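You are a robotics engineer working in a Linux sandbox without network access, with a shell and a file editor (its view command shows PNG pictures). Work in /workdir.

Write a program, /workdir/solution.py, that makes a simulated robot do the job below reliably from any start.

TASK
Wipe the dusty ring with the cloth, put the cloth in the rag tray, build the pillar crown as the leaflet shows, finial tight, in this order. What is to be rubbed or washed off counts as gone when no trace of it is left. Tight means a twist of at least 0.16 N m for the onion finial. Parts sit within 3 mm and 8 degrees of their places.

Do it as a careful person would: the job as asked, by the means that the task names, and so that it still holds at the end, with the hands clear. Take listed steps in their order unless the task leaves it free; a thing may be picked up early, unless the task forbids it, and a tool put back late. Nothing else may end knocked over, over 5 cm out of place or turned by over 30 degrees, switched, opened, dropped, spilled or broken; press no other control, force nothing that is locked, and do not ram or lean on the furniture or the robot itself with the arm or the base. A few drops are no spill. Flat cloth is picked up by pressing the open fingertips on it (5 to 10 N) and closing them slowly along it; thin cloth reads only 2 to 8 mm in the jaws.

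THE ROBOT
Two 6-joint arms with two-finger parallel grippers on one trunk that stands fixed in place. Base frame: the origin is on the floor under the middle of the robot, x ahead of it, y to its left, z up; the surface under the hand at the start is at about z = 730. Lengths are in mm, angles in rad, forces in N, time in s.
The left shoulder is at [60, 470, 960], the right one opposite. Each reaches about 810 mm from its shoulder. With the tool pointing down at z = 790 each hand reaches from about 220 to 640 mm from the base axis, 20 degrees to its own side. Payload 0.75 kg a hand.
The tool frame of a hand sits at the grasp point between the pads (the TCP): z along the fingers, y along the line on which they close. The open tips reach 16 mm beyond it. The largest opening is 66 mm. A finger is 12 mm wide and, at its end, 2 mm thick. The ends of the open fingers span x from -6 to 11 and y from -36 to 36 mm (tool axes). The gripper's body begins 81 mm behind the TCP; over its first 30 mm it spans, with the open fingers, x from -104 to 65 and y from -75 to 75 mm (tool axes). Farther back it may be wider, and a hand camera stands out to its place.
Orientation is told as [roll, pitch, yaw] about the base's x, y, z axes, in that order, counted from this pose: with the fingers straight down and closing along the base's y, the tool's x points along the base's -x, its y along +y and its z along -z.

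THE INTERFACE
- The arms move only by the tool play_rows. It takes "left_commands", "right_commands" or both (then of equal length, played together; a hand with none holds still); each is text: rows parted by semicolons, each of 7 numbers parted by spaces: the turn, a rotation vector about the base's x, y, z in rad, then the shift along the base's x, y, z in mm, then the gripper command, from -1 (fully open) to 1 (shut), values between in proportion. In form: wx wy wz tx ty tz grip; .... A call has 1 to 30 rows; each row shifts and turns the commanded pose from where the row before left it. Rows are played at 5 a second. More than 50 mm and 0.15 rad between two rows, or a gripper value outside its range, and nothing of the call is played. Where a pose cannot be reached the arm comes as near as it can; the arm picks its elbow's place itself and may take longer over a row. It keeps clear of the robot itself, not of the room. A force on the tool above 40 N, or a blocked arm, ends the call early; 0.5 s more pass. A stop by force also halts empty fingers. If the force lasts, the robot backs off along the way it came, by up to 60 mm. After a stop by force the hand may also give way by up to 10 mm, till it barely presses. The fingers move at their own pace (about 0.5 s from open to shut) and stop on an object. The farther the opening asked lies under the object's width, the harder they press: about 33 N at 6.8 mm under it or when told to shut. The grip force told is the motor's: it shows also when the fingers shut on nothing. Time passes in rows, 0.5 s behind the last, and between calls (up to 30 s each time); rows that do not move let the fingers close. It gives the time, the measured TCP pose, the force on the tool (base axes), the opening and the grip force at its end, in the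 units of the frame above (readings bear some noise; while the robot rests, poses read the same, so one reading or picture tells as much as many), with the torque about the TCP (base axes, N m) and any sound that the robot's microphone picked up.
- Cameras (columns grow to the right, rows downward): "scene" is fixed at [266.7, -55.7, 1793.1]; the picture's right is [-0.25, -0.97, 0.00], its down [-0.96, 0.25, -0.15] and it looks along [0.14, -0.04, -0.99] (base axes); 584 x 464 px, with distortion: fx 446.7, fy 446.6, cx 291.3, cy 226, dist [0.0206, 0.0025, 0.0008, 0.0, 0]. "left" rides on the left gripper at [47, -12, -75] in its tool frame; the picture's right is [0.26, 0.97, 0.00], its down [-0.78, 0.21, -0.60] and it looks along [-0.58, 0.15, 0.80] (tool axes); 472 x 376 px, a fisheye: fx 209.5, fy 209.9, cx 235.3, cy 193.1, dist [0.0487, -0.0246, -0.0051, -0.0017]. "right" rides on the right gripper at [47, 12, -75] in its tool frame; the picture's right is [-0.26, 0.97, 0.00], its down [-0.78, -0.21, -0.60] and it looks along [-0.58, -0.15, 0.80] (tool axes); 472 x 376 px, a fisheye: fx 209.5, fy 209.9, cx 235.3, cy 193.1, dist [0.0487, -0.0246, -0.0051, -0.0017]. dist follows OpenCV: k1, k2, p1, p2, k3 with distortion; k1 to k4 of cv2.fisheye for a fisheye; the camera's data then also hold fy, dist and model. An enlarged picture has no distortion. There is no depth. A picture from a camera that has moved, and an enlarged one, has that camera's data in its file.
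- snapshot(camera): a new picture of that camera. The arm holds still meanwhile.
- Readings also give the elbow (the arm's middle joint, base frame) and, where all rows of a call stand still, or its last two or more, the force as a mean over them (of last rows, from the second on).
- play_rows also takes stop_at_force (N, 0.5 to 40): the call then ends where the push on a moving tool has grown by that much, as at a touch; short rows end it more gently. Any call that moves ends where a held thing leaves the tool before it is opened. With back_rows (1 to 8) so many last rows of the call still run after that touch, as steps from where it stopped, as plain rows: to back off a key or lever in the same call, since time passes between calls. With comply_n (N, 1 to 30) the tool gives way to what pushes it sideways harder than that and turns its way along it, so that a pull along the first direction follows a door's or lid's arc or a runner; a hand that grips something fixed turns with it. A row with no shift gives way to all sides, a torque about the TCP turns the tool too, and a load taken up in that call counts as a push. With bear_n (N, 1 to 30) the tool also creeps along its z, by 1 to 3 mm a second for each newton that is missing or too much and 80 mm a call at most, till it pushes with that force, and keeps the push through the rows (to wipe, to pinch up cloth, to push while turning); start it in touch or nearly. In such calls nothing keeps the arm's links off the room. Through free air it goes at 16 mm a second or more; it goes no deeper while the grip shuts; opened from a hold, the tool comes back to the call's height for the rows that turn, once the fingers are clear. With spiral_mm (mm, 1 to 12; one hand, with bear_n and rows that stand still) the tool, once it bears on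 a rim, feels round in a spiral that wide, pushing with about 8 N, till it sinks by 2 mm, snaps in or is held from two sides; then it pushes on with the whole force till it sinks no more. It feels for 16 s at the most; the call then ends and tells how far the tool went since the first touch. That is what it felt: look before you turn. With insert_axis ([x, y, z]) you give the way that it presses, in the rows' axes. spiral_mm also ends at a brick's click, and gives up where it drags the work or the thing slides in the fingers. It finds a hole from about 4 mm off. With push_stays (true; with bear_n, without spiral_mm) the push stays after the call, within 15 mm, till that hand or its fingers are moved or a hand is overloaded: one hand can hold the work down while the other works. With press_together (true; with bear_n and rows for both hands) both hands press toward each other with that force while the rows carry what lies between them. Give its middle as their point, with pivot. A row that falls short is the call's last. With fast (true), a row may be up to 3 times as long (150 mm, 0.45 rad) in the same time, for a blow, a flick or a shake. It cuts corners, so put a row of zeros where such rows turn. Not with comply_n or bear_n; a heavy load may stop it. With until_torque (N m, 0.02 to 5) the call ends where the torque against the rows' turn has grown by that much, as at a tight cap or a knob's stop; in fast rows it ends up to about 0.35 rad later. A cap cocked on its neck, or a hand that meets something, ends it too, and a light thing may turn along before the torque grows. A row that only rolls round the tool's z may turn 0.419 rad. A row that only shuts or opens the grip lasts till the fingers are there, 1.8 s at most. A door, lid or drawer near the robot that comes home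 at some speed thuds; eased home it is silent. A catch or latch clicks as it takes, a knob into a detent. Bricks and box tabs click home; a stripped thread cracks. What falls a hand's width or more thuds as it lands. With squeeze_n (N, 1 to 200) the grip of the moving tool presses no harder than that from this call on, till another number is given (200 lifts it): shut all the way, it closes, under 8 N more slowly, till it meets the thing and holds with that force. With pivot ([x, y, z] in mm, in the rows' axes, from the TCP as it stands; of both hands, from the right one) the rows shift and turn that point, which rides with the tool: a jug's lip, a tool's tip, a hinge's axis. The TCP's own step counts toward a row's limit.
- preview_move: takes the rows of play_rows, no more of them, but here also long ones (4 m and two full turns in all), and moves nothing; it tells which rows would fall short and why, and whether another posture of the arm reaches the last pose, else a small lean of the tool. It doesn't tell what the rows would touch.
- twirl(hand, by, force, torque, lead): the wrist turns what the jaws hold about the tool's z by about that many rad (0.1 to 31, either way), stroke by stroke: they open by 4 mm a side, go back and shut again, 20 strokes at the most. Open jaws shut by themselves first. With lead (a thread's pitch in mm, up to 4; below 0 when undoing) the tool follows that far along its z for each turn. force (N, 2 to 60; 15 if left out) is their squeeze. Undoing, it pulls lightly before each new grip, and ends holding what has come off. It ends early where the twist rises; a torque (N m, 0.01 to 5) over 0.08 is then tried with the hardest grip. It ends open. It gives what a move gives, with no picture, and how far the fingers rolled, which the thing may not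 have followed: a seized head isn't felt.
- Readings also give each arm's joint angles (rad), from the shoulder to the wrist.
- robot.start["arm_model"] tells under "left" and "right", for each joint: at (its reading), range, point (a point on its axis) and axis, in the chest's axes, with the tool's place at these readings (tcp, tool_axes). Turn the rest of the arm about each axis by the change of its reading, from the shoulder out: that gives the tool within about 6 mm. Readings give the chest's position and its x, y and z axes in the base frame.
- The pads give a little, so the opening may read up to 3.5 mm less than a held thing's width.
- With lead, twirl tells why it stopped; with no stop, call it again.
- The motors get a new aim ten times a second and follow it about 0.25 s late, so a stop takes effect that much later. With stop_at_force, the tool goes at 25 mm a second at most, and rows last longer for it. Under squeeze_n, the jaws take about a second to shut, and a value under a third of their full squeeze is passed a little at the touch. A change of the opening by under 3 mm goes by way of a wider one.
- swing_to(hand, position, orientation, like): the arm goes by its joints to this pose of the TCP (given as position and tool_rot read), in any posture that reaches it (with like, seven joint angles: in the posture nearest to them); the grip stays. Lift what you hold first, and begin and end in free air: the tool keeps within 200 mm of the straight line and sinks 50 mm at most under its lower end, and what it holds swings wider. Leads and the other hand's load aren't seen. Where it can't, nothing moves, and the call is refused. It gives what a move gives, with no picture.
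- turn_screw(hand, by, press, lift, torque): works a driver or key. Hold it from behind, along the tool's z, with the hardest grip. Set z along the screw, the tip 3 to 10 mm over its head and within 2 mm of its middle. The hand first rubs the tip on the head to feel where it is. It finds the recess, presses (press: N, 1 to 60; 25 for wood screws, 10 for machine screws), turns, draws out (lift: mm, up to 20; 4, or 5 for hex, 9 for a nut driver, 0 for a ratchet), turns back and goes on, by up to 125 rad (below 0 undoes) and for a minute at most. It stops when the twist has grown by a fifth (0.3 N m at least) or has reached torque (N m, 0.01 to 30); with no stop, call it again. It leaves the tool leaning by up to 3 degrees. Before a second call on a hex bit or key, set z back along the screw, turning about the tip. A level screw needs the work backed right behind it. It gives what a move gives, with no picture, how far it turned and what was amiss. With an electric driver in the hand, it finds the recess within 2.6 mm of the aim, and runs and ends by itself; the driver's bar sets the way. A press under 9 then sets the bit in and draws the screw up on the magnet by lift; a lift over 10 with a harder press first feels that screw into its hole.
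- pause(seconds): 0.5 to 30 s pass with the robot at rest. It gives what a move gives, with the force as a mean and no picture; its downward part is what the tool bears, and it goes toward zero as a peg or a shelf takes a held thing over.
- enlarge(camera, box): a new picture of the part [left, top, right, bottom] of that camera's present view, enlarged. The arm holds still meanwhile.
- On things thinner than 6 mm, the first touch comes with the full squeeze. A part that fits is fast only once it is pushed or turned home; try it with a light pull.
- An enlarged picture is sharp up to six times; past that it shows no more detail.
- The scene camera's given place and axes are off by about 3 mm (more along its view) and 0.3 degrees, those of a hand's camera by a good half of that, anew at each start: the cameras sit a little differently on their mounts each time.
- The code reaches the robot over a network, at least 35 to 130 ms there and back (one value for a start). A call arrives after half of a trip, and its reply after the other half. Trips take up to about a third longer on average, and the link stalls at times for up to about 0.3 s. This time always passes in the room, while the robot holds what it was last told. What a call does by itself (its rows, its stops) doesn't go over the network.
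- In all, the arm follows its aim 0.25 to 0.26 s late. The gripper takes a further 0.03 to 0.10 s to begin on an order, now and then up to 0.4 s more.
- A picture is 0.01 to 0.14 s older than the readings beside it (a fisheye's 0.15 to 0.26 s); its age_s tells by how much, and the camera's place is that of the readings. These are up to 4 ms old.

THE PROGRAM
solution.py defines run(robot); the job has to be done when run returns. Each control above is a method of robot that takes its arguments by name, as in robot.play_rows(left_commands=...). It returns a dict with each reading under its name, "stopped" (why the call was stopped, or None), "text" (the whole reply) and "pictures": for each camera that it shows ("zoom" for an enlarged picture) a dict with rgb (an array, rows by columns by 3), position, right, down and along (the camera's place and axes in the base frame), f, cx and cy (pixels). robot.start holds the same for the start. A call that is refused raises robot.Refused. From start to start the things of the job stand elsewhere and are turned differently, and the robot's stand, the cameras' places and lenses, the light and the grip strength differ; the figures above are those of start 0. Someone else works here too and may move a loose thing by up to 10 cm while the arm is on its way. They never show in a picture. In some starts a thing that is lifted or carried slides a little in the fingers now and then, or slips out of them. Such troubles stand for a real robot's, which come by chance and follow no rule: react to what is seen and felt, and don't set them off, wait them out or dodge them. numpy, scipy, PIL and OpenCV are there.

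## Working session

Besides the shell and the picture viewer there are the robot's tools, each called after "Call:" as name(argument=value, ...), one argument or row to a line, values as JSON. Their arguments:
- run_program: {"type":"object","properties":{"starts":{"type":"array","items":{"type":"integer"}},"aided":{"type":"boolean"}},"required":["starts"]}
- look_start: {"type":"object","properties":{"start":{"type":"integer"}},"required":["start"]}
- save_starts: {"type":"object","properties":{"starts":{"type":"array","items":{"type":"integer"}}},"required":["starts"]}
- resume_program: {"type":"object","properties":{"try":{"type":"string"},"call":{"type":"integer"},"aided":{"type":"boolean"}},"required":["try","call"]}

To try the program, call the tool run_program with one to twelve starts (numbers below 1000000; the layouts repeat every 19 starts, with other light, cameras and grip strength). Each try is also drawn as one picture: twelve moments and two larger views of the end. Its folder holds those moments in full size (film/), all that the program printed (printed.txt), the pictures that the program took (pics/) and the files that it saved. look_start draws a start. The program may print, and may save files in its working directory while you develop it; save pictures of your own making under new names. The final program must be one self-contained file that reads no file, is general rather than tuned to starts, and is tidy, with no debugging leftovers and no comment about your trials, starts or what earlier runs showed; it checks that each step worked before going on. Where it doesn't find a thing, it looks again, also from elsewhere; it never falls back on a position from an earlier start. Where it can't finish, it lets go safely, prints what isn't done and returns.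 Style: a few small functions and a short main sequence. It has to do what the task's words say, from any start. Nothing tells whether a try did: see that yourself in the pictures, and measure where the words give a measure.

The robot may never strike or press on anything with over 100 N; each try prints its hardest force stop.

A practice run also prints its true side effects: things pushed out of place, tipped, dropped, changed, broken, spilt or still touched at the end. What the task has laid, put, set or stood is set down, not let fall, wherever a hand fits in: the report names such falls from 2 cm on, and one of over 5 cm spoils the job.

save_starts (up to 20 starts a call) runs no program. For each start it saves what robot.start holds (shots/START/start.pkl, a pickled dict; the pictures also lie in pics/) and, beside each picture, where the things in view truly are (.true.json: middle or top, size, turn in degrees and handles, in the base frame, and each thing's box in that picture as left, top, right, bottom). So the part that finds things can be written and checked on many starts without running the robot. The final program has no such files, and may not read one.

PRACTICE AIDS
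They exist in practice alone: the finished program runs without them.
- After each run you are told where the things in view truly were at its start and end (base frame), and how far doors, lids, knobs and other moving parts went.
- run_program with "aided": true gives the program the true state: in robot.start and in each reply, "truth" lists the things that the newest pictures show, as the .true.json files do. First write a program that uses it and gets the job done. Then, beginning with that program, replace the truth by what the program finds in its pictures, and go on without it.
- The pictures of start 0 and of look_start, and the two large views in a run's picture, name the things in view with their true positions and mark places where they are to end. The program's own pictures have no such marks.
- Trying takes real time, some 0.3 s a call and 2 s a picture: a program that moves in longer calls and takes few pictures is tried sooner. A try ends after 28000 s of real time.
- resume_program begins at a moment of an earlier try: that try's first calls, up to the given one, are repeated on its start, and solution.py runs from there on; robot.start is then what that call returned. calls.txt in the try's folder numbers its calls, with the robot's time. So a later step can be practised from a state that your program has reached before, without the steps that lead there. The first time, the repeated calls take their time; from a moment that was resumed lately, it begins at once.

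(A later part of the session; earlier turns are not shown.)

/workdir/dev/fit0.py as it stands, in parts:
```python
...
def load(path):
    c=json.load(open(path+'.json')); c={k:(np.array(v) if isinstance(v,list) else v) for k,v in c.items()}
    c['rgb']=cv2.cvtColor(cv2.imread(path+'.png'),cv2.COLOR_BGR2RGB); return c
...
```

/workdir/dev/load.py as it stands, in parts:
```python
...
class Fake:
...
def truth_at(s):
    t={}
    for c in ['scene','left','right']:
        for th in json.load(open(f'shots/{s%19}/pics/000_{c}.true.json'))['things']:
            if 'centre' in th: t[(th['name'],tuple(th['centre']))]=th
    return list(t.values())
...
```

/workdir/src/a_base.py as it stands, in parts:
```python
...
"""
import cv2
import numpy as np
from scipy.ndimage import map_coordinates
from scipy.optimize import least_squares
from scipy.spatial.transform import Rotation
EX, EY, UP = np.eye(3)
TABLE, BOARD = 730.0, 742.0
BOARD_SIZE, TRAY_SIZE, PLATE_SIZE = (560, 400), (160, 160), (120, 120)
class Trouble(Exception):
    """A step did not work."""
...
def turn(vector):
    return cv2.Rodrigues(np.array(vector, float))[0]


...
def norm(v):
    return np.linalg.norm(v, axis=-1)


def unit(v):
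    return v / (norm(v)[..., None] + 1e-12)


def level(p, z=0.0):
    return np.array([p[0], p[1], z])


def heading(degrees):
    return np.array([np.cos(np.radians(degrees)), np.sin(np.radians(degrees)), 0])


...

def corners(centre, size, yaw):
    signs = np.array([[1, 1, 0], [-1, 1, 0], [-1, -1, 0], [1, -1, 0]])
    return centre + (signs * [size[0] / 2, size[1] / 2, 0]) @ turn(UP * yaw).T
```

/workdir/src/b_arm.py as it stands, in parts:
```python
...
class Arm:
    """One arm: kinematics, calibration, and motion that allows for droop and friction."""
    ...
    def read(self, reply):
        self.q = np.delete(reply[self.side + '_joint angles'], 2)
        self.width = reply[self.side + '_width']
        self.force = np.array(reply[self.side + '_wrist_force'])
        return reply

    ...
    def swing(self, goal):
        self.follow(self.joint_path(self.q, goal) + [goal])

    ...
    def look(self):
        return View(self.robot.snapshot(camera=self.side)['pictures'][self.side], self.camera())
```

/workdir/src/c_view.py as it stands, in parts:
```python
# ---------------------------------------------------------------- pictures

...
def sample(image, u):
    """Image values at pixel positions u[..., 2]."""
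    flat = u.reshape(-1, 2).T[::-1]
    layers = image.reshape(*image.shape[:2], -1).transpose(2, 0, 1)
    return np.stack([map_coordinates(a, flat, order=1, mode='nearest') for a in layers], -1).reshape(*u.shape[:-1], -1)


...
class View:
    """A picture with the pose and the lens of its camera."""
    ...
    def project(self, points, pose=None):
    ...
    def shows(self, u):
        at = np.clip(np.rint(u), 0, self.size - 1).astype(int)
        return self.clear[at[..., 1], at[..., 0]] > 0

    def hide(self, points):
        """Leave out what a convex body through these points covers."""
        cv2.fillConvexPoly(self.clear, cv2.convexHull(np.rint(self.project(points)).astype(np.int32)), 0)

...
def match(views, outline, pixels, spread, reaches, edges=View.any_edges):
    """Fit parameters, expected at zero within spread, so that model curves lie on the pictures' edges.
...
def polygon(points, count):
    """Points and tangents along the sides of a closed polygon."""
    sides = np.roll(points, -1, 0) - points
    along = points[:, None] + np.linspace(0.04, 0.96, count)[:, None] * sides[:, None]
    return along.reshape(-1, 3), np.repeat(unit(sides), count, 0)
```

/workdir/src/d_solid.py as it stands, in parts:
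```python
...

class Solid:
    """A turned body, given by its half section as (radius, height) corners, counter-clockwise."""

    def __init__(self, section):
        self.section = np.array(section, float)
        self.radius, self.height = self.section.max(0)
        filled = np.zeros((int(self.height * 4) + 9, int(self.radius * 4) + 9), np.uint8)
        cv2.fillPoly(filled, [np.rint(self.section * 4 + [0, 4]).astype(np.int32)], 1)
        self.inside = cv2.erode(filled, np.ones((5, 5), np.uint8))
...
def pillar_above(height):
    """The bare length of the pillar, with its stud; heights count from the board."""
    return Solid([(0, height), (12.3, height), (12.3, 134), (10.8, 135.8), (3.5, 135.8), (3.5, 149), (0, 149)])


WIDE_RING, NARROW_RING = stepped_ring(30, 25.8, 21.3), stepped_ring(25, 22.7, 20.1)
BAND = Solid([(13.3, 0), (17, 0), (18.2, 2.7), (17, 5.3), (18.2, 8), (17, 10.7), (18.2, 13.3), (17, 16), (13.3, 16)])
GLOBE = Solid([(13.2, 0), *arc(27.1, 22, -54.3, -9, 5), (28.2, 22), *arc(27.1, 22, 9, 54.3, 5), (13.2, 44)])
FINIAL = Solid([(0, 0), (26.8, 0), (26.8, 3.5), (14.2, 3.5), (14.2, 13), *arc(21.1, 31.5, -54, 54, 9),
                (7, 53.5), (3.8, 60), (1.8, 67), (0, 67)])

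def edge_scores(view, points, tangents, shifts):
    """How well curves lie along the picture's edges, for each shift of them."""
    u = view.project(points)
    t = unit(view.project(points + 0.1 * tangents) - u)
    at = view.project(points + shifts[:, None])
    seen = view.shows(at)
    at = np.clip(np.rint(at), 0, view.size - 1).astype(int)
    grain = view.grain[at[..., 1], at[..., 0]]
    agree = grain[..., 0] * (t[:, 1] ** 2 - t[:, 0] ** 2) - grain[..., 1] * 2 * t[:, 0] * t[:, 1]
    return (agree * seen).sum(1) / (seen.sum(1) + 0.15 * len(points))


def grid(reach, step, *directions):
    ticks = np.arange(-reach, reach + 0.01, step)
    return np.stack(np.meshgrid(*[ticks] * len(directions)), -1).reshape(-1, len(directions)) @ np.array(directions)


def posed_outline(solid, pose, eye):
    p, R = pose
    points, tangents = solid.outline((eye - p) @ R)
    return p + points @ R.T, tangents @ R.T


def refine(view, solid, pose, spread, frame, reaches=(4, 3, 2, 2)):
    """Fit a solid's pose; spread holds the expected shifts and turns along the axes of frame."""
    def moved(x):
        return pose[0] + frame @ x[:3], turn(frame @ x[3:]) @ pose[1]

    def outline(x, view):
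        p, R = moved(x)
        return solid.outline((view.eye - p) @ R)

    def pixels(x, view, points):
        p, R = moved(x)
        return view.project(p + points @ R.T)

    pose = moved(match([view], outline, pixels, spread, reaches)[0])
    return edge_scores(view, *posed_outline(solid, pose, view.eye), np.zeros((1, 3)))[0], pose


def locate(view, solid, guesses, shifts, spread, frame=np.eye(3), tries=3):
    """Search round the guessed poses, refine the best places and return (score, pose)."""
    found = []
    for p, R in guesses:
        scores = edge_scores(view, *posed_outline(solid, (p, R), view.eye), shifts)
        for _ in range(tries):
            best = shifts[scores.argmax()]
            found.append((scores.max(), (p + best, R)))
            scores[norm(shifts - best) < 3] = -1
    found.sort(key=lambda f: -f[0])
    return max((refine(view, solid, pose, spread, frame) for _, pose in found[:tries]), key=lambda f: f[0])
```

View /tmp/a.png

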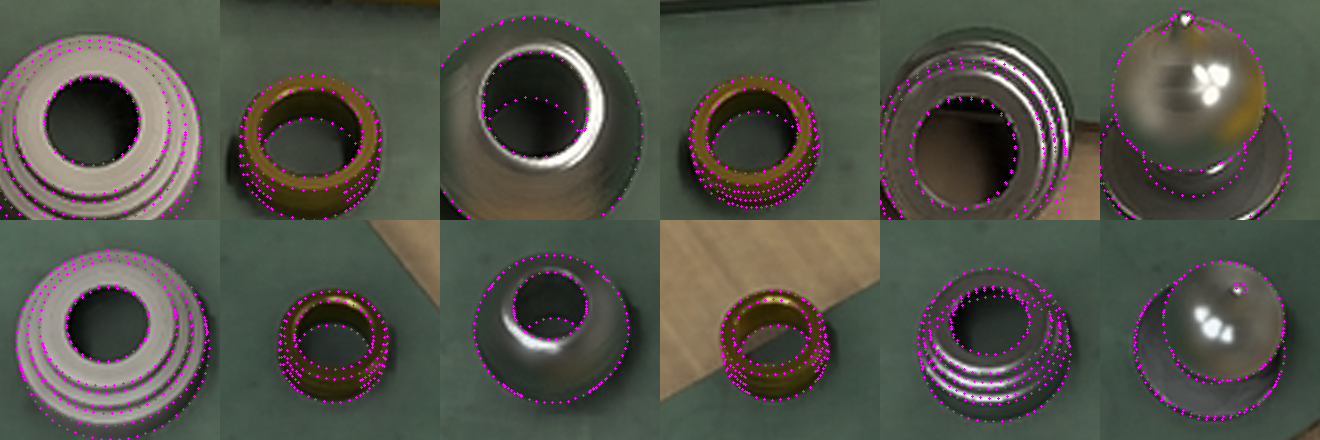

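```bash
cd /workdir; cat > /tmp/t.py <<'E'
exec(open('/workdir/dev/load.py').read())
import itertools
SOL={'dusty ring':WIDE_RING,'bright ring':NARROW_RING,'brass band':BAND,'ribbed globe':GLOBE,'onion finial':FINIAL}
D=[]
for s in (95, 96, 97, 98, 100, 101, 102, 104, 105, 109, 110, 111):
    rec=pickle.load(open(f'runs/017_start{s}/rec.pkl','rb')); V=[View(z) for z in rec['zoom'][1:]]; row=[]
    for t in truth_at(s):
        if t['name'] not in SOL: continue
        c=level(t['centre'],742); v=min(V,key=lambda v:norm(v.project(c)-v.size/2)); f={}
        for n,so in SOL.items():
            sc,pose=locate(v,so,[(c,np.eye(3))],grid(12,1.5,EX,EY),[3,3,1,.02,.02,.02],tries=2)
            P,T=posed_outline(so,pose,v.eye); u=v.project(P); tt=unit(v.project(P+.1*T)-u); g=sample(v.grain,u)
            ag=g[:,0]*(tt[:,1]**2-tt[:,0]**2)-g[:,1]*2*tt[:,0]*tt[:,1]
            k=v.focal[0]/norm(c-v.eye); dens=np.exp(-.5*(norm(u[:,None]-u[None])/k/2)**2).sum(1)
            f[n]=(ag,1/dens)
        row.append((t['name'],f))
    D.append(row)
pickle.dump(D,open('/tmp/D.pkl','wb'))
E
python3 /tmp/t.py; cat > /tmp/t2.py <<'E'
import pickle,numpy as np,itertools
np.set_printoptions(precision=1,suppress=True,linewidth=170)
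D=pickle.load(open('/tmp/D.pkl','rb'))
for mode in('mean','u.2','u.3','u.4','s.3','s.4'):
    out=[]
    for row in D:
        row=[r for r in row if r[0]!='brass band']; names=[r[0] for r in row]
        def sc(a,w): return a.mean()*50 if mode=='mean' else ((a-float(mode[1:]))*(w if mode[0]=='u' else .3)).sum()
        S=np.array([[sc(*r[1][n]) for n in names] for r in row])
        tot=[S[range(4),p].sum() for p in itertools.permutations(range(4))]; out.append(tot[0]-max(tot[1:]))
    print(mode,np.array(out))
E
python3 /tmp/t2.py
```

```text
mean [-5.   9.4  8.8  4.4  5.9  6.1  4.3  7.7  4.4  5.1  3.   0.7]
u.2 [ 1.4 19.  16.8 19.9 19.3 16.8 19.4 17.9 20.1 21.6  7.   3.3]
u.3 [ 2.5 19.2 17.6 19.3 19.6 17.2 18.8 18.6 19.8 21.3  7.8  4.8]
u.4 [ 3.6 19.5 18.4 18.7 20.  17.6 18.3 19.3 19.5 21.   8.7  6.3]
s.3 [-6.4 15.7 16.8 10.7 11.7 12.1 11.8 14.3  8.6 10.3  5.3  7.6]
s.4 [-6.4 15.1 17.2 10.8 11.7 12.4 11.9 14.7  8.9 10.6  5.7  6.8]
```

```bash
cd /workdir; python3 - <<'E'
s=open('src/d_solid.py').read()
a=s.index('def edge_scores'); b=s.index('def grid')
s=s[:a]+'''def evidence(view, points, tangents, shifts):
    """For each shift of the curves: their length on the picture's edges, less a toll on the rest, and their length in sight."""
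    u = view.project(points)
    t = unit(view.project(points + 0.1 * tangents) - u)
    rays = unit(points - view.eye) * norm(points.mean(0) - view.eye)
    weight = 1 / np.exp(-(norm(rays[:, None] - rays) / 2.8) ** 2).sum(1)
    at = view.project(points + shifts[:, None])
    seen = view.shows(at)
    at = np.clip(np.rint(at), 0, view.size - 1).astype(int)
    grain = view.grain[at[..., 1], at[..., 0]]
    agree = grain[..., 0] * (t[:, 1] ** 2 - t[:, 0] ** 2) - grain[..., 1] * 2 * t[:, 0] * t[:, 1]
    return ((agree - 0.3) * seen) @ weight, seen @ weight


'''+s[b:]
s=s.replace("return edge_scores(view, *posed_outline(solid, pose, view.eye), np.zeros((1, 3)))[0], pose",
"score, length = evidence(view, *posed_outline(solid, pose, view.eye), np.zeros((1, 3)))\n    return Sighting(score[0], score[0] / (length[0] + 5), pose)")
s=s.replace("scores = edge_scores(view, *posed_outline(solid, (p, R), view.eye), shifts)","scores = evidence(view, *posed_outline(solid, (p, R), view.eye), shifts)[0]")
s=s.replace("scores[norm(shifts - best) < 3] = -1","scores[norm(shifts - best) < 3] = -np.inf")
s=s.replace('''refine the best places and return (score, pose)."""''','''refine the best places and return the best Sighting."""''')
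s=s.replace("key=lambda f: f[0])\n","key=lambda f: f.score)\n")
s=s.replace("class Solid:","Sighting = namedtuple('Sighting', 'score quality pose')\n\n\nclass Solid:",1)
open('src/d_solid.py','w').write(s)
s=open('src/a_base.py').read()
s=s.replace("import cv2\n","from collections import namedtuple\n\nimport cv2\n").replace("import least_squares","import linear_sum_assignment")
s=s.replace("def corners(","""def compose(a, b):
    return a[0] + a[1] @ b[0], a[1] @ b[1]


def invert(a):
    return -a[0] @ a[1], a[1].T


def corners(""")
open('src/a_base.py','w').write(s)
E
cat > src/e_survey.py <<'E'
# ---------------------------------------------------------------- the bench and what is on it

PARK = np.array([-0.7, -0.19, 1.91, 0, 1.42, 0])
LOOKOUTS = np.array([[0.15, -0.4, 2.28, 0.86, 0.74, 1.74], [0.59, -0.22, 2.06, 0.0, 1.13, 0.24],
                     [0.23, 0.42, 1.43, 0.91, 1.7, -0.19], [0.69, 0.36, 1.26, 0.0, 1.49, -2.1],
                     [1.3, 0.38, 1.42, -1.09, 1.3, -1.07]])
CELL = 2.5
MAP = np.stack(np.meshgrid(np.arange(120, 800, CELL), np.arange(-700, 700, CELL), [0.0], indexing='ij'), -1)[:, :, 0]
Block = namedtuple('Block', 'centre size yaw radius top')


def gap_to(block, points):
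    """Level distance of points from a rounded block, negative inside."""
    d = np.abs(((points - block.centre) @ turn(UP * block.yaw))[..., :2]) - np.array(block.size) / 2
    return norm(np.maximum(d, 0)) + np.minimum(d.max(-1), 0) - block.radius


def overhead(view, z):
    """The picture's colours on the map of the table, were everything at height z; black where it is hidden."""
    u = view.project(MAP + UP * z)
    return sample(view.smooth, u) * view.shows(u)[..., None]


def tint(colours, a, b):
    return (colours[..., a] - colours[..., b]) / (colours.sum(-1) + 40)


def disc(diameter):
    return cv2.getStructuringElement(cv2.MORPH_ELLIPSE, (int(diameter / CELL) | 1,) * 2)


def largest_patch(mask, width, name):
    """Map points of the largest patch that is at least width across."""
    count, labels, stats, _ = cv2.connectedComponentsWithStats(cv2.morphologyEx(np.uint8(mask), cv2.MORPH_OPEN, disc(width)))
    if count < 2:
        raise Trouble('the %s is not in sight' % name)
    return MAP[labels == 1 + stats[1:, cv2.CC_STAT_AREA].argmax()]


def box_round(points, top):
    centre, size, degrees = cv2.minAreaRect(np.float32(points[:, :2]))
    return Block(level(centre), sorted(size)[::-1], np.radians(degrees + 90 * (size[0] < size[1])), 0, top)


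def box_corners(block, bottom):
    flat = corners(level(block.centre), np.add(block.size, 2 * block.radius), block.yaw)
    return np.vstack([flat + UP * bottom, flat + UP * block.top])


class Part:
    """A piece of the crown. Its pose is in the base frame, or in the tool frame of its holder."""

    def __init__(self, name, solid, pinch):
        self.name, self.solid, self.pinch = name, solid, pinch
        self.pose = self.holder = None
        self.fitted = False

    def block(self):
        p, R = self.pose
        lean = norm(R[:2, 2])
        top = max(p[2], p[2] + R[2, 2] * self.solid.height) + lean * self.solid.radius
        return Block(p + R[:, 2] * self.solid.height / 2, (0, 0), 0, self.solid.radius + lean * self.solid.height / 2, top)


class Bench:
    """The robot's arms and all that it knows of the table."""

    def __init__(self, robot):
        self.robot = robot
        self.left, self.right = self.arms = Arm(robot, 'left'), Arm(robot, 'right')
        self.rings = [Part('dusty ring', WIDE_RING, 10), Part('first band', BAND, 10), Part('globe', GLOBE, 22),
                      Part('second band', BAND, 10), Part('bright ring', NARROW_RING, 10)]
        self.finial = Part('finial', FINIAL, 31)
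        self.parts = self.rings + [self.finial]
        self.board = self.tray = self.plate = self.cloth = self.scene_pose = None
        self.cloth_away = False

    def loose(self):
        return [part for part in self.parts if not part.fitted and not part.holder]

    def stack_height(self):
        return 10 + sum(part.solid.height for part in self.rings if part.fitted)

    def column(self):
        """The pillar with what sits on it."""
        return Block(self.plate.centre, (0, 0), 0, 12.5, BOARD + 149)

    def scene(self):
        return View(self.robot.snapshot(camera='scene')['pictures']['scene'], self.scene_pose)

    def zoom(self, scene, place, radius):
        u = scene.project(corners(level(place, BOARD + 15), (2 * radius, 2 * radius), 0))
        box = np.r_[np.maximum(u.min(0), 0), np.minimum(u.max(0), scene.size - 1)]
        return View(self.robot.enlarge(camera='scene', box=[int(v) for v in box])['pictures']['zoom'], self.scene_pose)


def find_board(bench, scene):
    """Fit the board's outline; its known size also corrects the scene camera's pose."""
    rough = box_round(largest_patch(tint(overhead(scene, BOARD), 1, 0) > 0.015, 15, 'board'), BOARD)

    def camera(x):
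        return scene.eye + x[3:6], turn(x[6:]) @ scene.axes

    def pixels(x, view, points):
        return view.project(level(rough.centre + x[:3], BOARD) + points @ turn(UP * (rough.yaw + x[2])).T, camera(x))

    x, share = match([scene], lambda x, view: polygon(corners(np.zeros(3), BOARD_SIZE, 0), 60), pixels,
                     [20, 20, 0.05, 1, 1, 4, 0.003, 0.003, 0.001], [8, 4, 2, 2], View.board_edges)
    if share < 0.25:
        raise Trouble('the edges of the board are not clear')
    bench.board = Block(level(rough.centre + x[:3]), BOARD_SIZE, rough.yaw + x[2], 0, BOARD)
    scene.eye, scene.axes = bench.scene_pose = camera(x)


def find_tray(bench, scene):
    colours = overhead(scene, BOARD + 15)
    found = box_round(largest_patch(tint(colours, 0, 2) > 0.27, 25, 'tray'), BOARD + 25)
    bench.tray = found._replace(size=TRAY_SIZE)


def find_cloth(bench, scene):
    colours = overhead(scene, TABLE + 15)
    near = (gap_to(bench.board, MAP) > 0) & (np.abs(MAP[..., 0] - bench.board.centre[0]) < BOARD_SIZE[1] / 2 + 20)
    wood = np.median(colours[near & (colours.sum(-1) > 150) & (gap_to(bench.board, MAP) < 200)], 0)
    patch = largest_patch(near & (colours[..., 2] > 1.3 * wood[2]) & (colours[..., 0] > 0.9 * wood[0]), 20, 'cloth')
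    bench.cloth = box_round(patch, TABLE + 40)._replace(centre=patch.mean(0))


def find_plate(bench, scene):
    colours = overhead(scene, BOARD + 10)
    grey = (tint(colours, 1, 0) < 0.015) & (gap_to(bench.board, MAP) < 0) & (gap_to(bench.tray, MAP) > 10)
    cover = cv2.filter2D(np.float32(grey), -1, np.float32(disc(125)))
    rough = MAP.reshape(-1, 3)[cover.argmax()]
    view, shifts = bench.zoom(scene, rough, 110), grid(30, 1.5, EX, EY)

    def rim(yaw):
        return polygon(corners(level(rough, BOARD + 9), np.subtract(PLATE_SIZE, 2), yaw), 16)

    stud = evidence(view, *posed_outline(pillar_above(bench.stack_height()), (level(rough, BOARD), np.eye(3)), view.eye), shifts)[0]
    yaws = np.radians(np.arange(0, 90, 2))
    scores = np.array([evidence(view, *rim(yaw), shifts)[0] + stud for yaw in yaws])
    yaw, shift = np.unravel_index(scores.argmax(), scores.shape)
    if scores.max() < 12:
        raise Trouble('the plate is not in sight')
    bench.plate = Block(rough + shifts[shift], PLATE_SIZE, yaws[yaw], 0, BOARD + 10)


def hide_fixtures(bench, view):
    blocks = [bench.tray._replace(radius=3), bench.plate._replace(radius=2), bench.column()]
    for block in blocks + ([bench.cloth._replace(radius=5, top=BOARD)] if bench.cloth else []):
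        view.hide(box_corners(block, BOARD))
    return view


def odd_spots(bench, scene, count):
    """Places on and beside the board that have neither its colour nor the table's."""
    colours = overhead(hide_fixtures(bench, scene), BOARD + 15)
    outside, warmth = gap_to(bench.board, MAP), tint(colours, 0, 2)
    near = (colours.sum(-1) > 0) & (outside < 130) & (np.abs(MAP[..., 0] - bench.board.centre[0]) < BOARD_SIZE[1] / 2 + 10)
    wooden = np.abs(warmth - np.median(warmth[near & (outside > 20)])) < 0.06
    odd = near & (tint(colours, 1, 0) < 0.015) & ~(wooden & (outside > -12))
    cover = cv2.filter2D(np.float32(odd), -1, np.float32(disc(42)) / disc(42).sum())
    cover, spots = cv2.GaussianBlur(cover, (0, 0), 2), []
    while len(spots) < count and cover.max() > 0.16:
        spots.append(MAP.reshape(-1, 3)[cover.argmax()])
        cover[norm(MAP - spots[-1]) < 45] = 0
    return spots


def rest_poses(bench, solid, place):
    """The ways in which a part may stand near a place: on the board, on the table, or tilted over the edge."""
    outside = gap_to(bench.board, place)
    poses = [(level(place, z), np.eye(3)) for z, fits in ((BOARD, outside < 15), (TABLE, outside > 5)) if fits]
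    if -15 < outside < 45:
        outward = unit(np.array([gap_to(bench.board, place + d) - outside for d in np.eye(3)]))
        poses += [(level(place, TABLE + solid.radius * np.sin(a)), turn(np.cross(UP, outward) * a)) for a in (0.28, 0.42)]
    return poses


def brassiness(view, pose):
    rim = pose[0] + np.array([heading(a) * 15.5 + UP * 16 for a in range(0, 360, 15)]) @ pose[1].T
    return np.median(tint(sample(view.smooth, view.project(rim)), 0, 2))


def find_parts(bench, scene):
    """Tell the loose parts apart by fitting each one's shape at each odd spot."""
    parts = bench.loose()
    spots, table = odd_spots(bench, scene, len(parts) + 3), []
    for spot in spots:
        view = hide_fixtures(bench, bench.zoom(scene, spot, 90))
        fits = {solid: locate(view, solid, rest_poses(bench, solid, spot), grid(24, 1.2, EX, EY), [2, 2, 1, 0.03, 0.03, 0.03], tries=2)
                for solid in {part.solid for part in parts}}
        brass = brassiness(view, (fits[BAND] if BAND in fits else fits[parts[0].solid]).pose) > 0.2
        table.append([fits[part.solid]._replace(score=fits[part.solid].score - 15 * (brass != (part.solid is BAND))) for part in parts])
    DEBUG(spots, table)
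    for part in parts:
        part.pose = None
    if spots:
        for i, j in zip(*linear_sum_assignment([[-fit.score for fit in row] for row in table])):
            if table[i][j].score > 3:
                parts[j].pose = table[i][j].pose


def calibrate(bench, arm):
    """Find the arm's joint offsets and its camera's seat from pictures of the board."""
    readings = {}
    for q in LOOKOUTS:
        arm.swing(q)
        readings[arm.look()] = arm.q
    rim = polygon(box_corners(bench.board, BOARD)[:4], 40)
    spread = np.r_[[0.04] * 6, [6.0] * 3, [1.0] * 3, [0.003] * 3, 3.0]
    arm.errors, share = match(list(readings), lambda x, view: rim,
                              lambda x, view, points: view.project(points, arm.camera(readings[view], x)),
                              spread, [40, 30, 20, 10, 5, 3, 2], View.board_edges)
    if share < 0.3:
        raise Trouble('the %s camera does not make out the board' % arm.side)


def survey(bench):
    """Find everything in the scene picture; the arms must be parked."""
    scene = bench.scene()
    if bench.board is None:
        find_board(bench, scene)
    if not bench.cloth_away:
        find_tray(bench, scene)
        find_cloth(bench, scene)
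    find_plate(bench, scene)
    if bench.loose():
        find_parts(bench, scene)


E
cat > dev/z3.py <<'E'
import pickle
LOG=[]
def DEBUG(*a): LOG.append(a)
class Rec:
    def __init__(s,r): s.r=r; s.start=r.start; s.log=[]
    def __getattr__(s,n):
        def f(**k):
            o=getattr(s.r,n)(**k)
            if n in('snapshot','enlarge'): s.log.append((n,k,o))
            return o
        return f
def run(robot):
    np.set_printoptions(precision=1,suppress=True,linewidth=200)
    robot=Rec(robot); b=Bench(robot)
    for a in b.arms: a.swing(PARK)
    try:
        survey(b)
        T=robot.log[0][2]['truth']; e=[]
        for p in b.parts:
            c=[t['centre'] for t in T if 'centre' in t and p.name.split()[-1] in t['name'] and (p.name.split()[0] in t['name'] or 'ring' not in p.name)]
            e.append(min(norm((p.block().centre-x)[:2]) for x in c) if p.pose else -1)
        for n,x in(('plate',b.plate),('tray',b.tray),('cloth',b.cloth)): e.append(min(norm((x.centre-t['centre'])[:2]) for t in T if n in t['name'] and 'centre' in t))
        print(len(LOG[0][0]),np.array(e))
    finally: pickle.dump((robot.start,robot.log),open('rec.pkl','wb'))
E
cat > /tmp/t.py <<'E'
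exec(open('/workdir/dev/load.py').read())
import time
LOG=[]
def DEBUG(*a): LOG.append(a)
for s in (95, 96, 97, 98, 100, 101, 102, 104, 105, 109, 110, 111):
    rec=pickle.load(open(f'runs/017_start{s}/rec.pkl','rb')); rb=Fake(0); rb.start=rec['start']; rb.snapshot=lambda camera:{'pictures':{'scene':rec['scene']}}
    b=Bench(rb); b.zoom=lambda sc,p,r:min([View(z,b.scene_pose) for z in rec['zoom'][1:]],key=lambda v:norm(v.project(level(p,742))-v.size/2))
    t0=time.time(); survey(b); T=truth_at(s); e=[]
    for p in b.parts:
        c=[t['centre'] for t in T if p.name.split()[-1] in t['name'] and (p.name.split()[0] in t['name'] or 'ring' not in p.name)]
        e.append(min(norm((p.block().centre-x)[:2]) for x in c) if p.pose else -1)
    for n,x in(('plate',b.plate),('tray',b.tray),('cloth',b.cloth)): e.append(min(norm((x.centre-t['centre'])[:2]) for t in T if n in t['name']))
    print(s,len(LOG[-1][0]),np.round(e),round(time.time()-t0,1),b.scene_pose[0]-rec['scene']['position'])
E
python3 /tmp/t.py
```

```text
95 9 [ 10.  11.  -1.  10. 141.  11.  10.  46.  22.] 13.7 [-0.01  0.    4.  ]
96 9 [  4.  -1.  -1.  -1. 130. 631.   3.   5.  31.] 14.6 [-0.    0.01  1.94]
97 9 [ 7.  8.  7.  7.  7.  7.  7.  8. 18.] 13.6 [-0.    0.01  2.38]
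98 9 [  7.   6.   5.   6. 246.   5.   5.   6.  14.] 9.4 [-0.01 -0.01  4.33]
100 9 [ 2. -1. -1.  1.  1.  2.  1. 52. 33.] 11.4 [-0.01 -0.    1.34]
101 9 [  3.   2.   2.   2. 171.   4.   4.   4.  31.] 12.2 [ 0.   0.  -2.4]
102 9 [  7.   7.   7.   7. 238.   6.   5.   6.  14.] 11.9 [ 0.    0.   -1.01]
104 9 [ 2.  1.  1.  1.  2.  1.  2.  2. 38.] 11.2 [-0.01 -0.    1.93]
105 9 [ 0.  2.  2.  2.  1.  2.  2.  6. 42.] 12.5 [-0.    0.   -1.72]
109 8 [  4.   3.   4.   4. 157.   3.   3.   6.  20.] 12.0 [ 0.   0.  -1.7]
110 9 [ 2.  1.  1. -1.  2.  1.  1. 44. 16.] 15.4 [-0.   -0.01  4.35]
111 9 [ 4.  4.  4.  4.  4.  4.  3. 47. 15.] 12.3 [-0.    0.    1.07]
```

```bash
cd /workdir; ls; ls src dev runs | head -80
```

```text
dev
pics
runs
shots
solution.py
src
start0
dev:
cal1.py
cal2.py
cal3.py
e1.py
e2.py
e3.py
e4.py
e5.py
e6.py
e7.py
fit0.py
fit1.py
lib0.py
load.py
mk.sh
mont.py
run.sh
sheet.py
z1.py
z2.py
z3.py

runs:
002_start2
003_start2
004_start2
005_start3
006_start14
007_start7
008_start11
009_start11
010_start11
011_start11
012_start21
012_start22
012_start24
012_start25
012_start26
012_start34
013_start14
014_start0
015_start0
016_start23
016_start4
016_start42
017_start100
017_start101
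017_start102
017_start104
017_start105
017_start109
017_start110
017_start111
017_start95
017_start96
017_start97
017_start98
018_start4
019_start4

src:
a_base.py
b_arm.py
c_view.py
d_solid.py
e_survey.py
```

```bash
cd /workdir; cat src/a_base.py src/b_arm.py
```

```text
"""Wipe the dusty ring, lay the cloth in the tray and build the pillar crown.

The left hand builds. The right hand wipes and passes on what the left cannot reach.
Lengths are in mm; poses are (position, rotation matrix) in the base frame.
"""
from collections import namedtuple

import cv2
import numpy as np
from scipy.ndimage import map_coordinates
from scipy.optimize import linear_sum_assignment
from scipy.spatial.transform import Rotation

EX, EY, UP = np.eye(3)
TABLE, BOARD = 730.0, 742.0
BOARD_SIZE, TRAY_SIZE, PLATE_SIZE = (560, 400), (160, 160), (120, 120)


class Trouble(Exception):
    """A step did not work."""


# ---------------------------------------------------------------- geometry

def turn(vector):
    return cv2.Rodrigues(np.array(vector, float))[0]


def turn_of(matrix):
    return Rotation.from_matrix(matrix).as_rotvec()


def norm(v):
    return np.linalg.norm(v, axis=-1)


def unit(v):
    return v / (norm(v)[..., None] + 1e-12)


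def level(p, z=0.0):
    return np.array([p[0], p[1], z])


def heading(degrees):
    return np.array([np.cos(np.radians(degrees)), np.sin(np.radians(degrees)), 0])


def angle(a, b):
    return np.degrees(np.arccos(np.clip(unit(a) @ unit(b), -1, 1)))


def align(a, b):
    """The shortest rotation that takes direction a to direction b."""
    return turn(unit(np.cross(a, b)) * np.radians(angle(a, b)))


def tool(azimuth, tilt, roll=0):
    """Fingers leaning by tilt toward azimuth (degrees); at roll 0 the camera is below them."""
    a, t, r = np.radians([azimuth, tilt, roll])
    return turn(UP * a) @ turn(-EY * t) @ np.diag([-1.0, 1, -1]) @ turn(UP * r)


def compose(a, b):
    return a[0] + a[1] @ b[0], a[1] @ b[1]


def invert(a):
    return -a[0] @ a[1], a[1].T


def corners(centre, size, yaw):
    signs = np.array([[1, 1, 0], [-1, 1, 0], [-1, -1, 0], [1, -1, 0]])
    return centre + (signs * [size[0] / 2, size[1] / 2, 0]) @ turn(UP * yaw).T


# ---------------------------------------------------------------- arms

UPPER_ARM, FOREARM, HAND, ELBOW_BEND = 305.9, 300.0, 199.7, 0.1974
FLANGE = np.array([[0, 0, 1.0], [0, 1, 0], [-1, 0, 0]])
WIDE_OPEN = 66.0


class Arm:
    """One arm: kinematics, calibration, and motion that allows for droop and friction."""

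    def __init__(self, robot, side):
        self.robot, self.side = robot, side
        self.sign = 1 if side == 'left' else -1
        self.shoulder = np.array([60.0, 470.0 * self.sign, 960.0])
        self.errors = np.zeros(16)  # joint offsets, shoulder shift, camera shift, camera turn, hand length
        self.lean = np.zeros(6)     # the way each joint last moved
        self.opening = WIDE_OPEN
        self.read(robot.start)
        self.lens = robot.start['pictures'][side]
        p, R = self.forward(self.q)
        self.mount = R.T @ (self.lens['position'] - p), R.T @ axes_of(self.lens)

    def read(self, reply):
        self.q = np.delete(reply[self.side + '_joint angles'], 2)
        self.width = reply[self.side + '_width']
        self.force = np.array(reply[self.side + '_wrist_force'])
        return reply

    def forward(self, q):
        m = -self.sign
        waist = turn(UP * m * q[0])
        elbow = self.shoulder + waist @ turn(EY * (q[1] + ELBOW_BEND)) @ UP * UPPER_ARM
        fore = waist @ turn(EY * (q[1] + q[2] - np.pi / 2))
        hand = fore @ turn(EX * m * q[3]) @ turn(EY * q[4]) @ turn(EX * m * q[5])
        return elbow + fore[:, 0] * FOREARM + hand[:, 0] * HAND, hand @ FLANGE

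    def pose(self, q=None, errors=None):
        """Where the tool truly is when the joints read q."""
        e = self.errors if errors is None else errors
        p, R = self.forward((self.q if q is None else q) + e[:6])
        return p + e[6:9] + R[:, 2] * e[15], R

    def camera(self, q=None, errors=None):
        e = self.errors if errors is None else errors
        p, R = self.pose(q, e)
        return p + R @ (self.mount[0] + e[9:12]), R @ turn(e[12:15]) @ self.mount[1]

    def solve(self, p, R):
        """Joint readings that bring the tool to a pose, or None out of reach."""
        d = p - self.errors[6:9] - R[:, 2] * (HAND + self.errors[15]) - self.shoulder
        span, m = norm(d), -self.sign
        if not 150 < span < UPPER_ARM + FOREARM - 2:
            return None
        azimuth, rise = np.arctan2(d[1], d[0]), np.arcsin(d[2] / span)
        a = np.arccos((UPPER_ARM ** 2 + span ** 2 - FOREARM ** 2) / (2 * UPPER_ARM * span))
        b = np.arccos((FOREARM ** 2 + span ** 2 - UPPER_ARM ** 2) / (2 * FOREARM * span))
        lift = np.pi / 2 - rise - a - ELBOW_BEND
        M = (turn(UP * azimuth) @ turn(EY * (b - rise))).T @ R @ FLANGE.T
        wrist = m * np.arctan2(M[1, 0], -M[2, 0]), np.arccos(np.clip(M[0, 0], -1, 1)), m * np.arctan2(M[0, 1], M[0, 2])
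        return np.array([m * azimuth, lift, b - rise + np.pi / 2 - lift, *wrist]) - self.errors[:6]

    def lead(self, q, lean):
        """How far the command must lie beyond q to outweigh droop and friction."""
        load = 5.7 * np.sin(q[1] + ELBOW_BEND) + 3.9 * np.sin(q[1] + q[2])
        droop = np.array([0, -3.45 * load, -4.4, 0, 0, 0])
        friction = np.array([2.0, 9.5 + 1.1 * abs(load), 8.0, 2.5, 3.5, 2.5])
        return (droop + friction * lean) / 1000

    def rows(self, path):
        """Command rows that take the joints through path."""
        rows, last = [], self.q
        p0, R0 = self.forward(last + self.lead(last, self.lean))
        for q in path:
            moving = np.abs(q - last) > 4e-4
            self.lean = np.where(moving, np.sign(q - last), self.lean)
            last = np.where(moving, q, last)
            p1, R1 = self.forward(q + self.lead(q, self.lean))
            step = np.r_[turn_of(R1 @ R0.T), p1 - p0]
            parts = int(max(norm(step[:3]) / 0.148, norm(step[3:]) / 49)) + 1
            rows += [step / parts] * parts
            p0, R0 = p1, R1
        return rows

    def play(self, rows, **options):
        grip = 1 - 2 * self.opening / WIDE_OPEN
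        for first in range(0, len(rows), 30):
            text = ';'.join(' '.join('%.5f' % v for v in (*row, grip)) for row in rows[first:first + 30])
            reply = self.read(self.robot.play_rows(**{self.side + '_commands': text}, **options))
            if reply['stopped']:
                self.lean[:] = 0
                break
        return reply

    def follow(self, path, **options):
        reply = self.play(self.rows(path), **options)
        if reply['stopped'] and not options:
            raise Trouble(reply['stopped'])
        return reply

    def joint_path(self, start, goal):
        fine = [self.forward(q) for q in np.linspace(start, goal, 7)]
        steps = [max(norm(b[0] - a[0]) / 40, norm(turn_of(b[1] @ a[1].T)) / 0.13) for a, b in zip(fine, fine[1:])]
        count = int(max(6 * max(steps), np.abs(goal - start).max() / 0.17)) + 1
        return list(np.linspace(start, goal, count + 1)[1:])

    def line(self, start, goal, step):
        """Joint path along a straight line between two poses, or None where it has no way."""
        shift, spin = goal[0] - start[0], turn_of(goal[1] @ start[1].T)
        count = int(max(norm(shift) / step, norm(spin) * 250 / step)) + 1
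        path = [self.solve(start[0] + shift * t, turn(spin * t) @ start[1]) for t in np.linspace(0, 1, count + 1)[1:]]
        return None if any(q is None for q in path) else path

    def swing(self, goal):
        self.follow(self.joint_path(self.q, goal) + [goal])

    def move(self, p, R=None, step=20, within=None):
        """Go straight to a pose; with within, correct until the tool rests that near to it."""
        R = self.pose()[1] if R is None else R
        path = self.line(self.pose(), (p, R), step)
        if path is None:
            raise Trouble('the %s hand cannot reach %s' % (self.side, np.round(p)))
        self.follow(path)
        for _ in range(4 if within else 0):
            if norm(self.pose()[0] - p) < within:
                break
            self.follow(path[-1:])

    def grip(self, opening, **options):
        self.opening = opening
        self.play([np.zeros(6)] * 2, **options)

    def look(self):
        return View(self.robot.snapshot(camera=self.side)['pictures'][self.side], self.camera())
```

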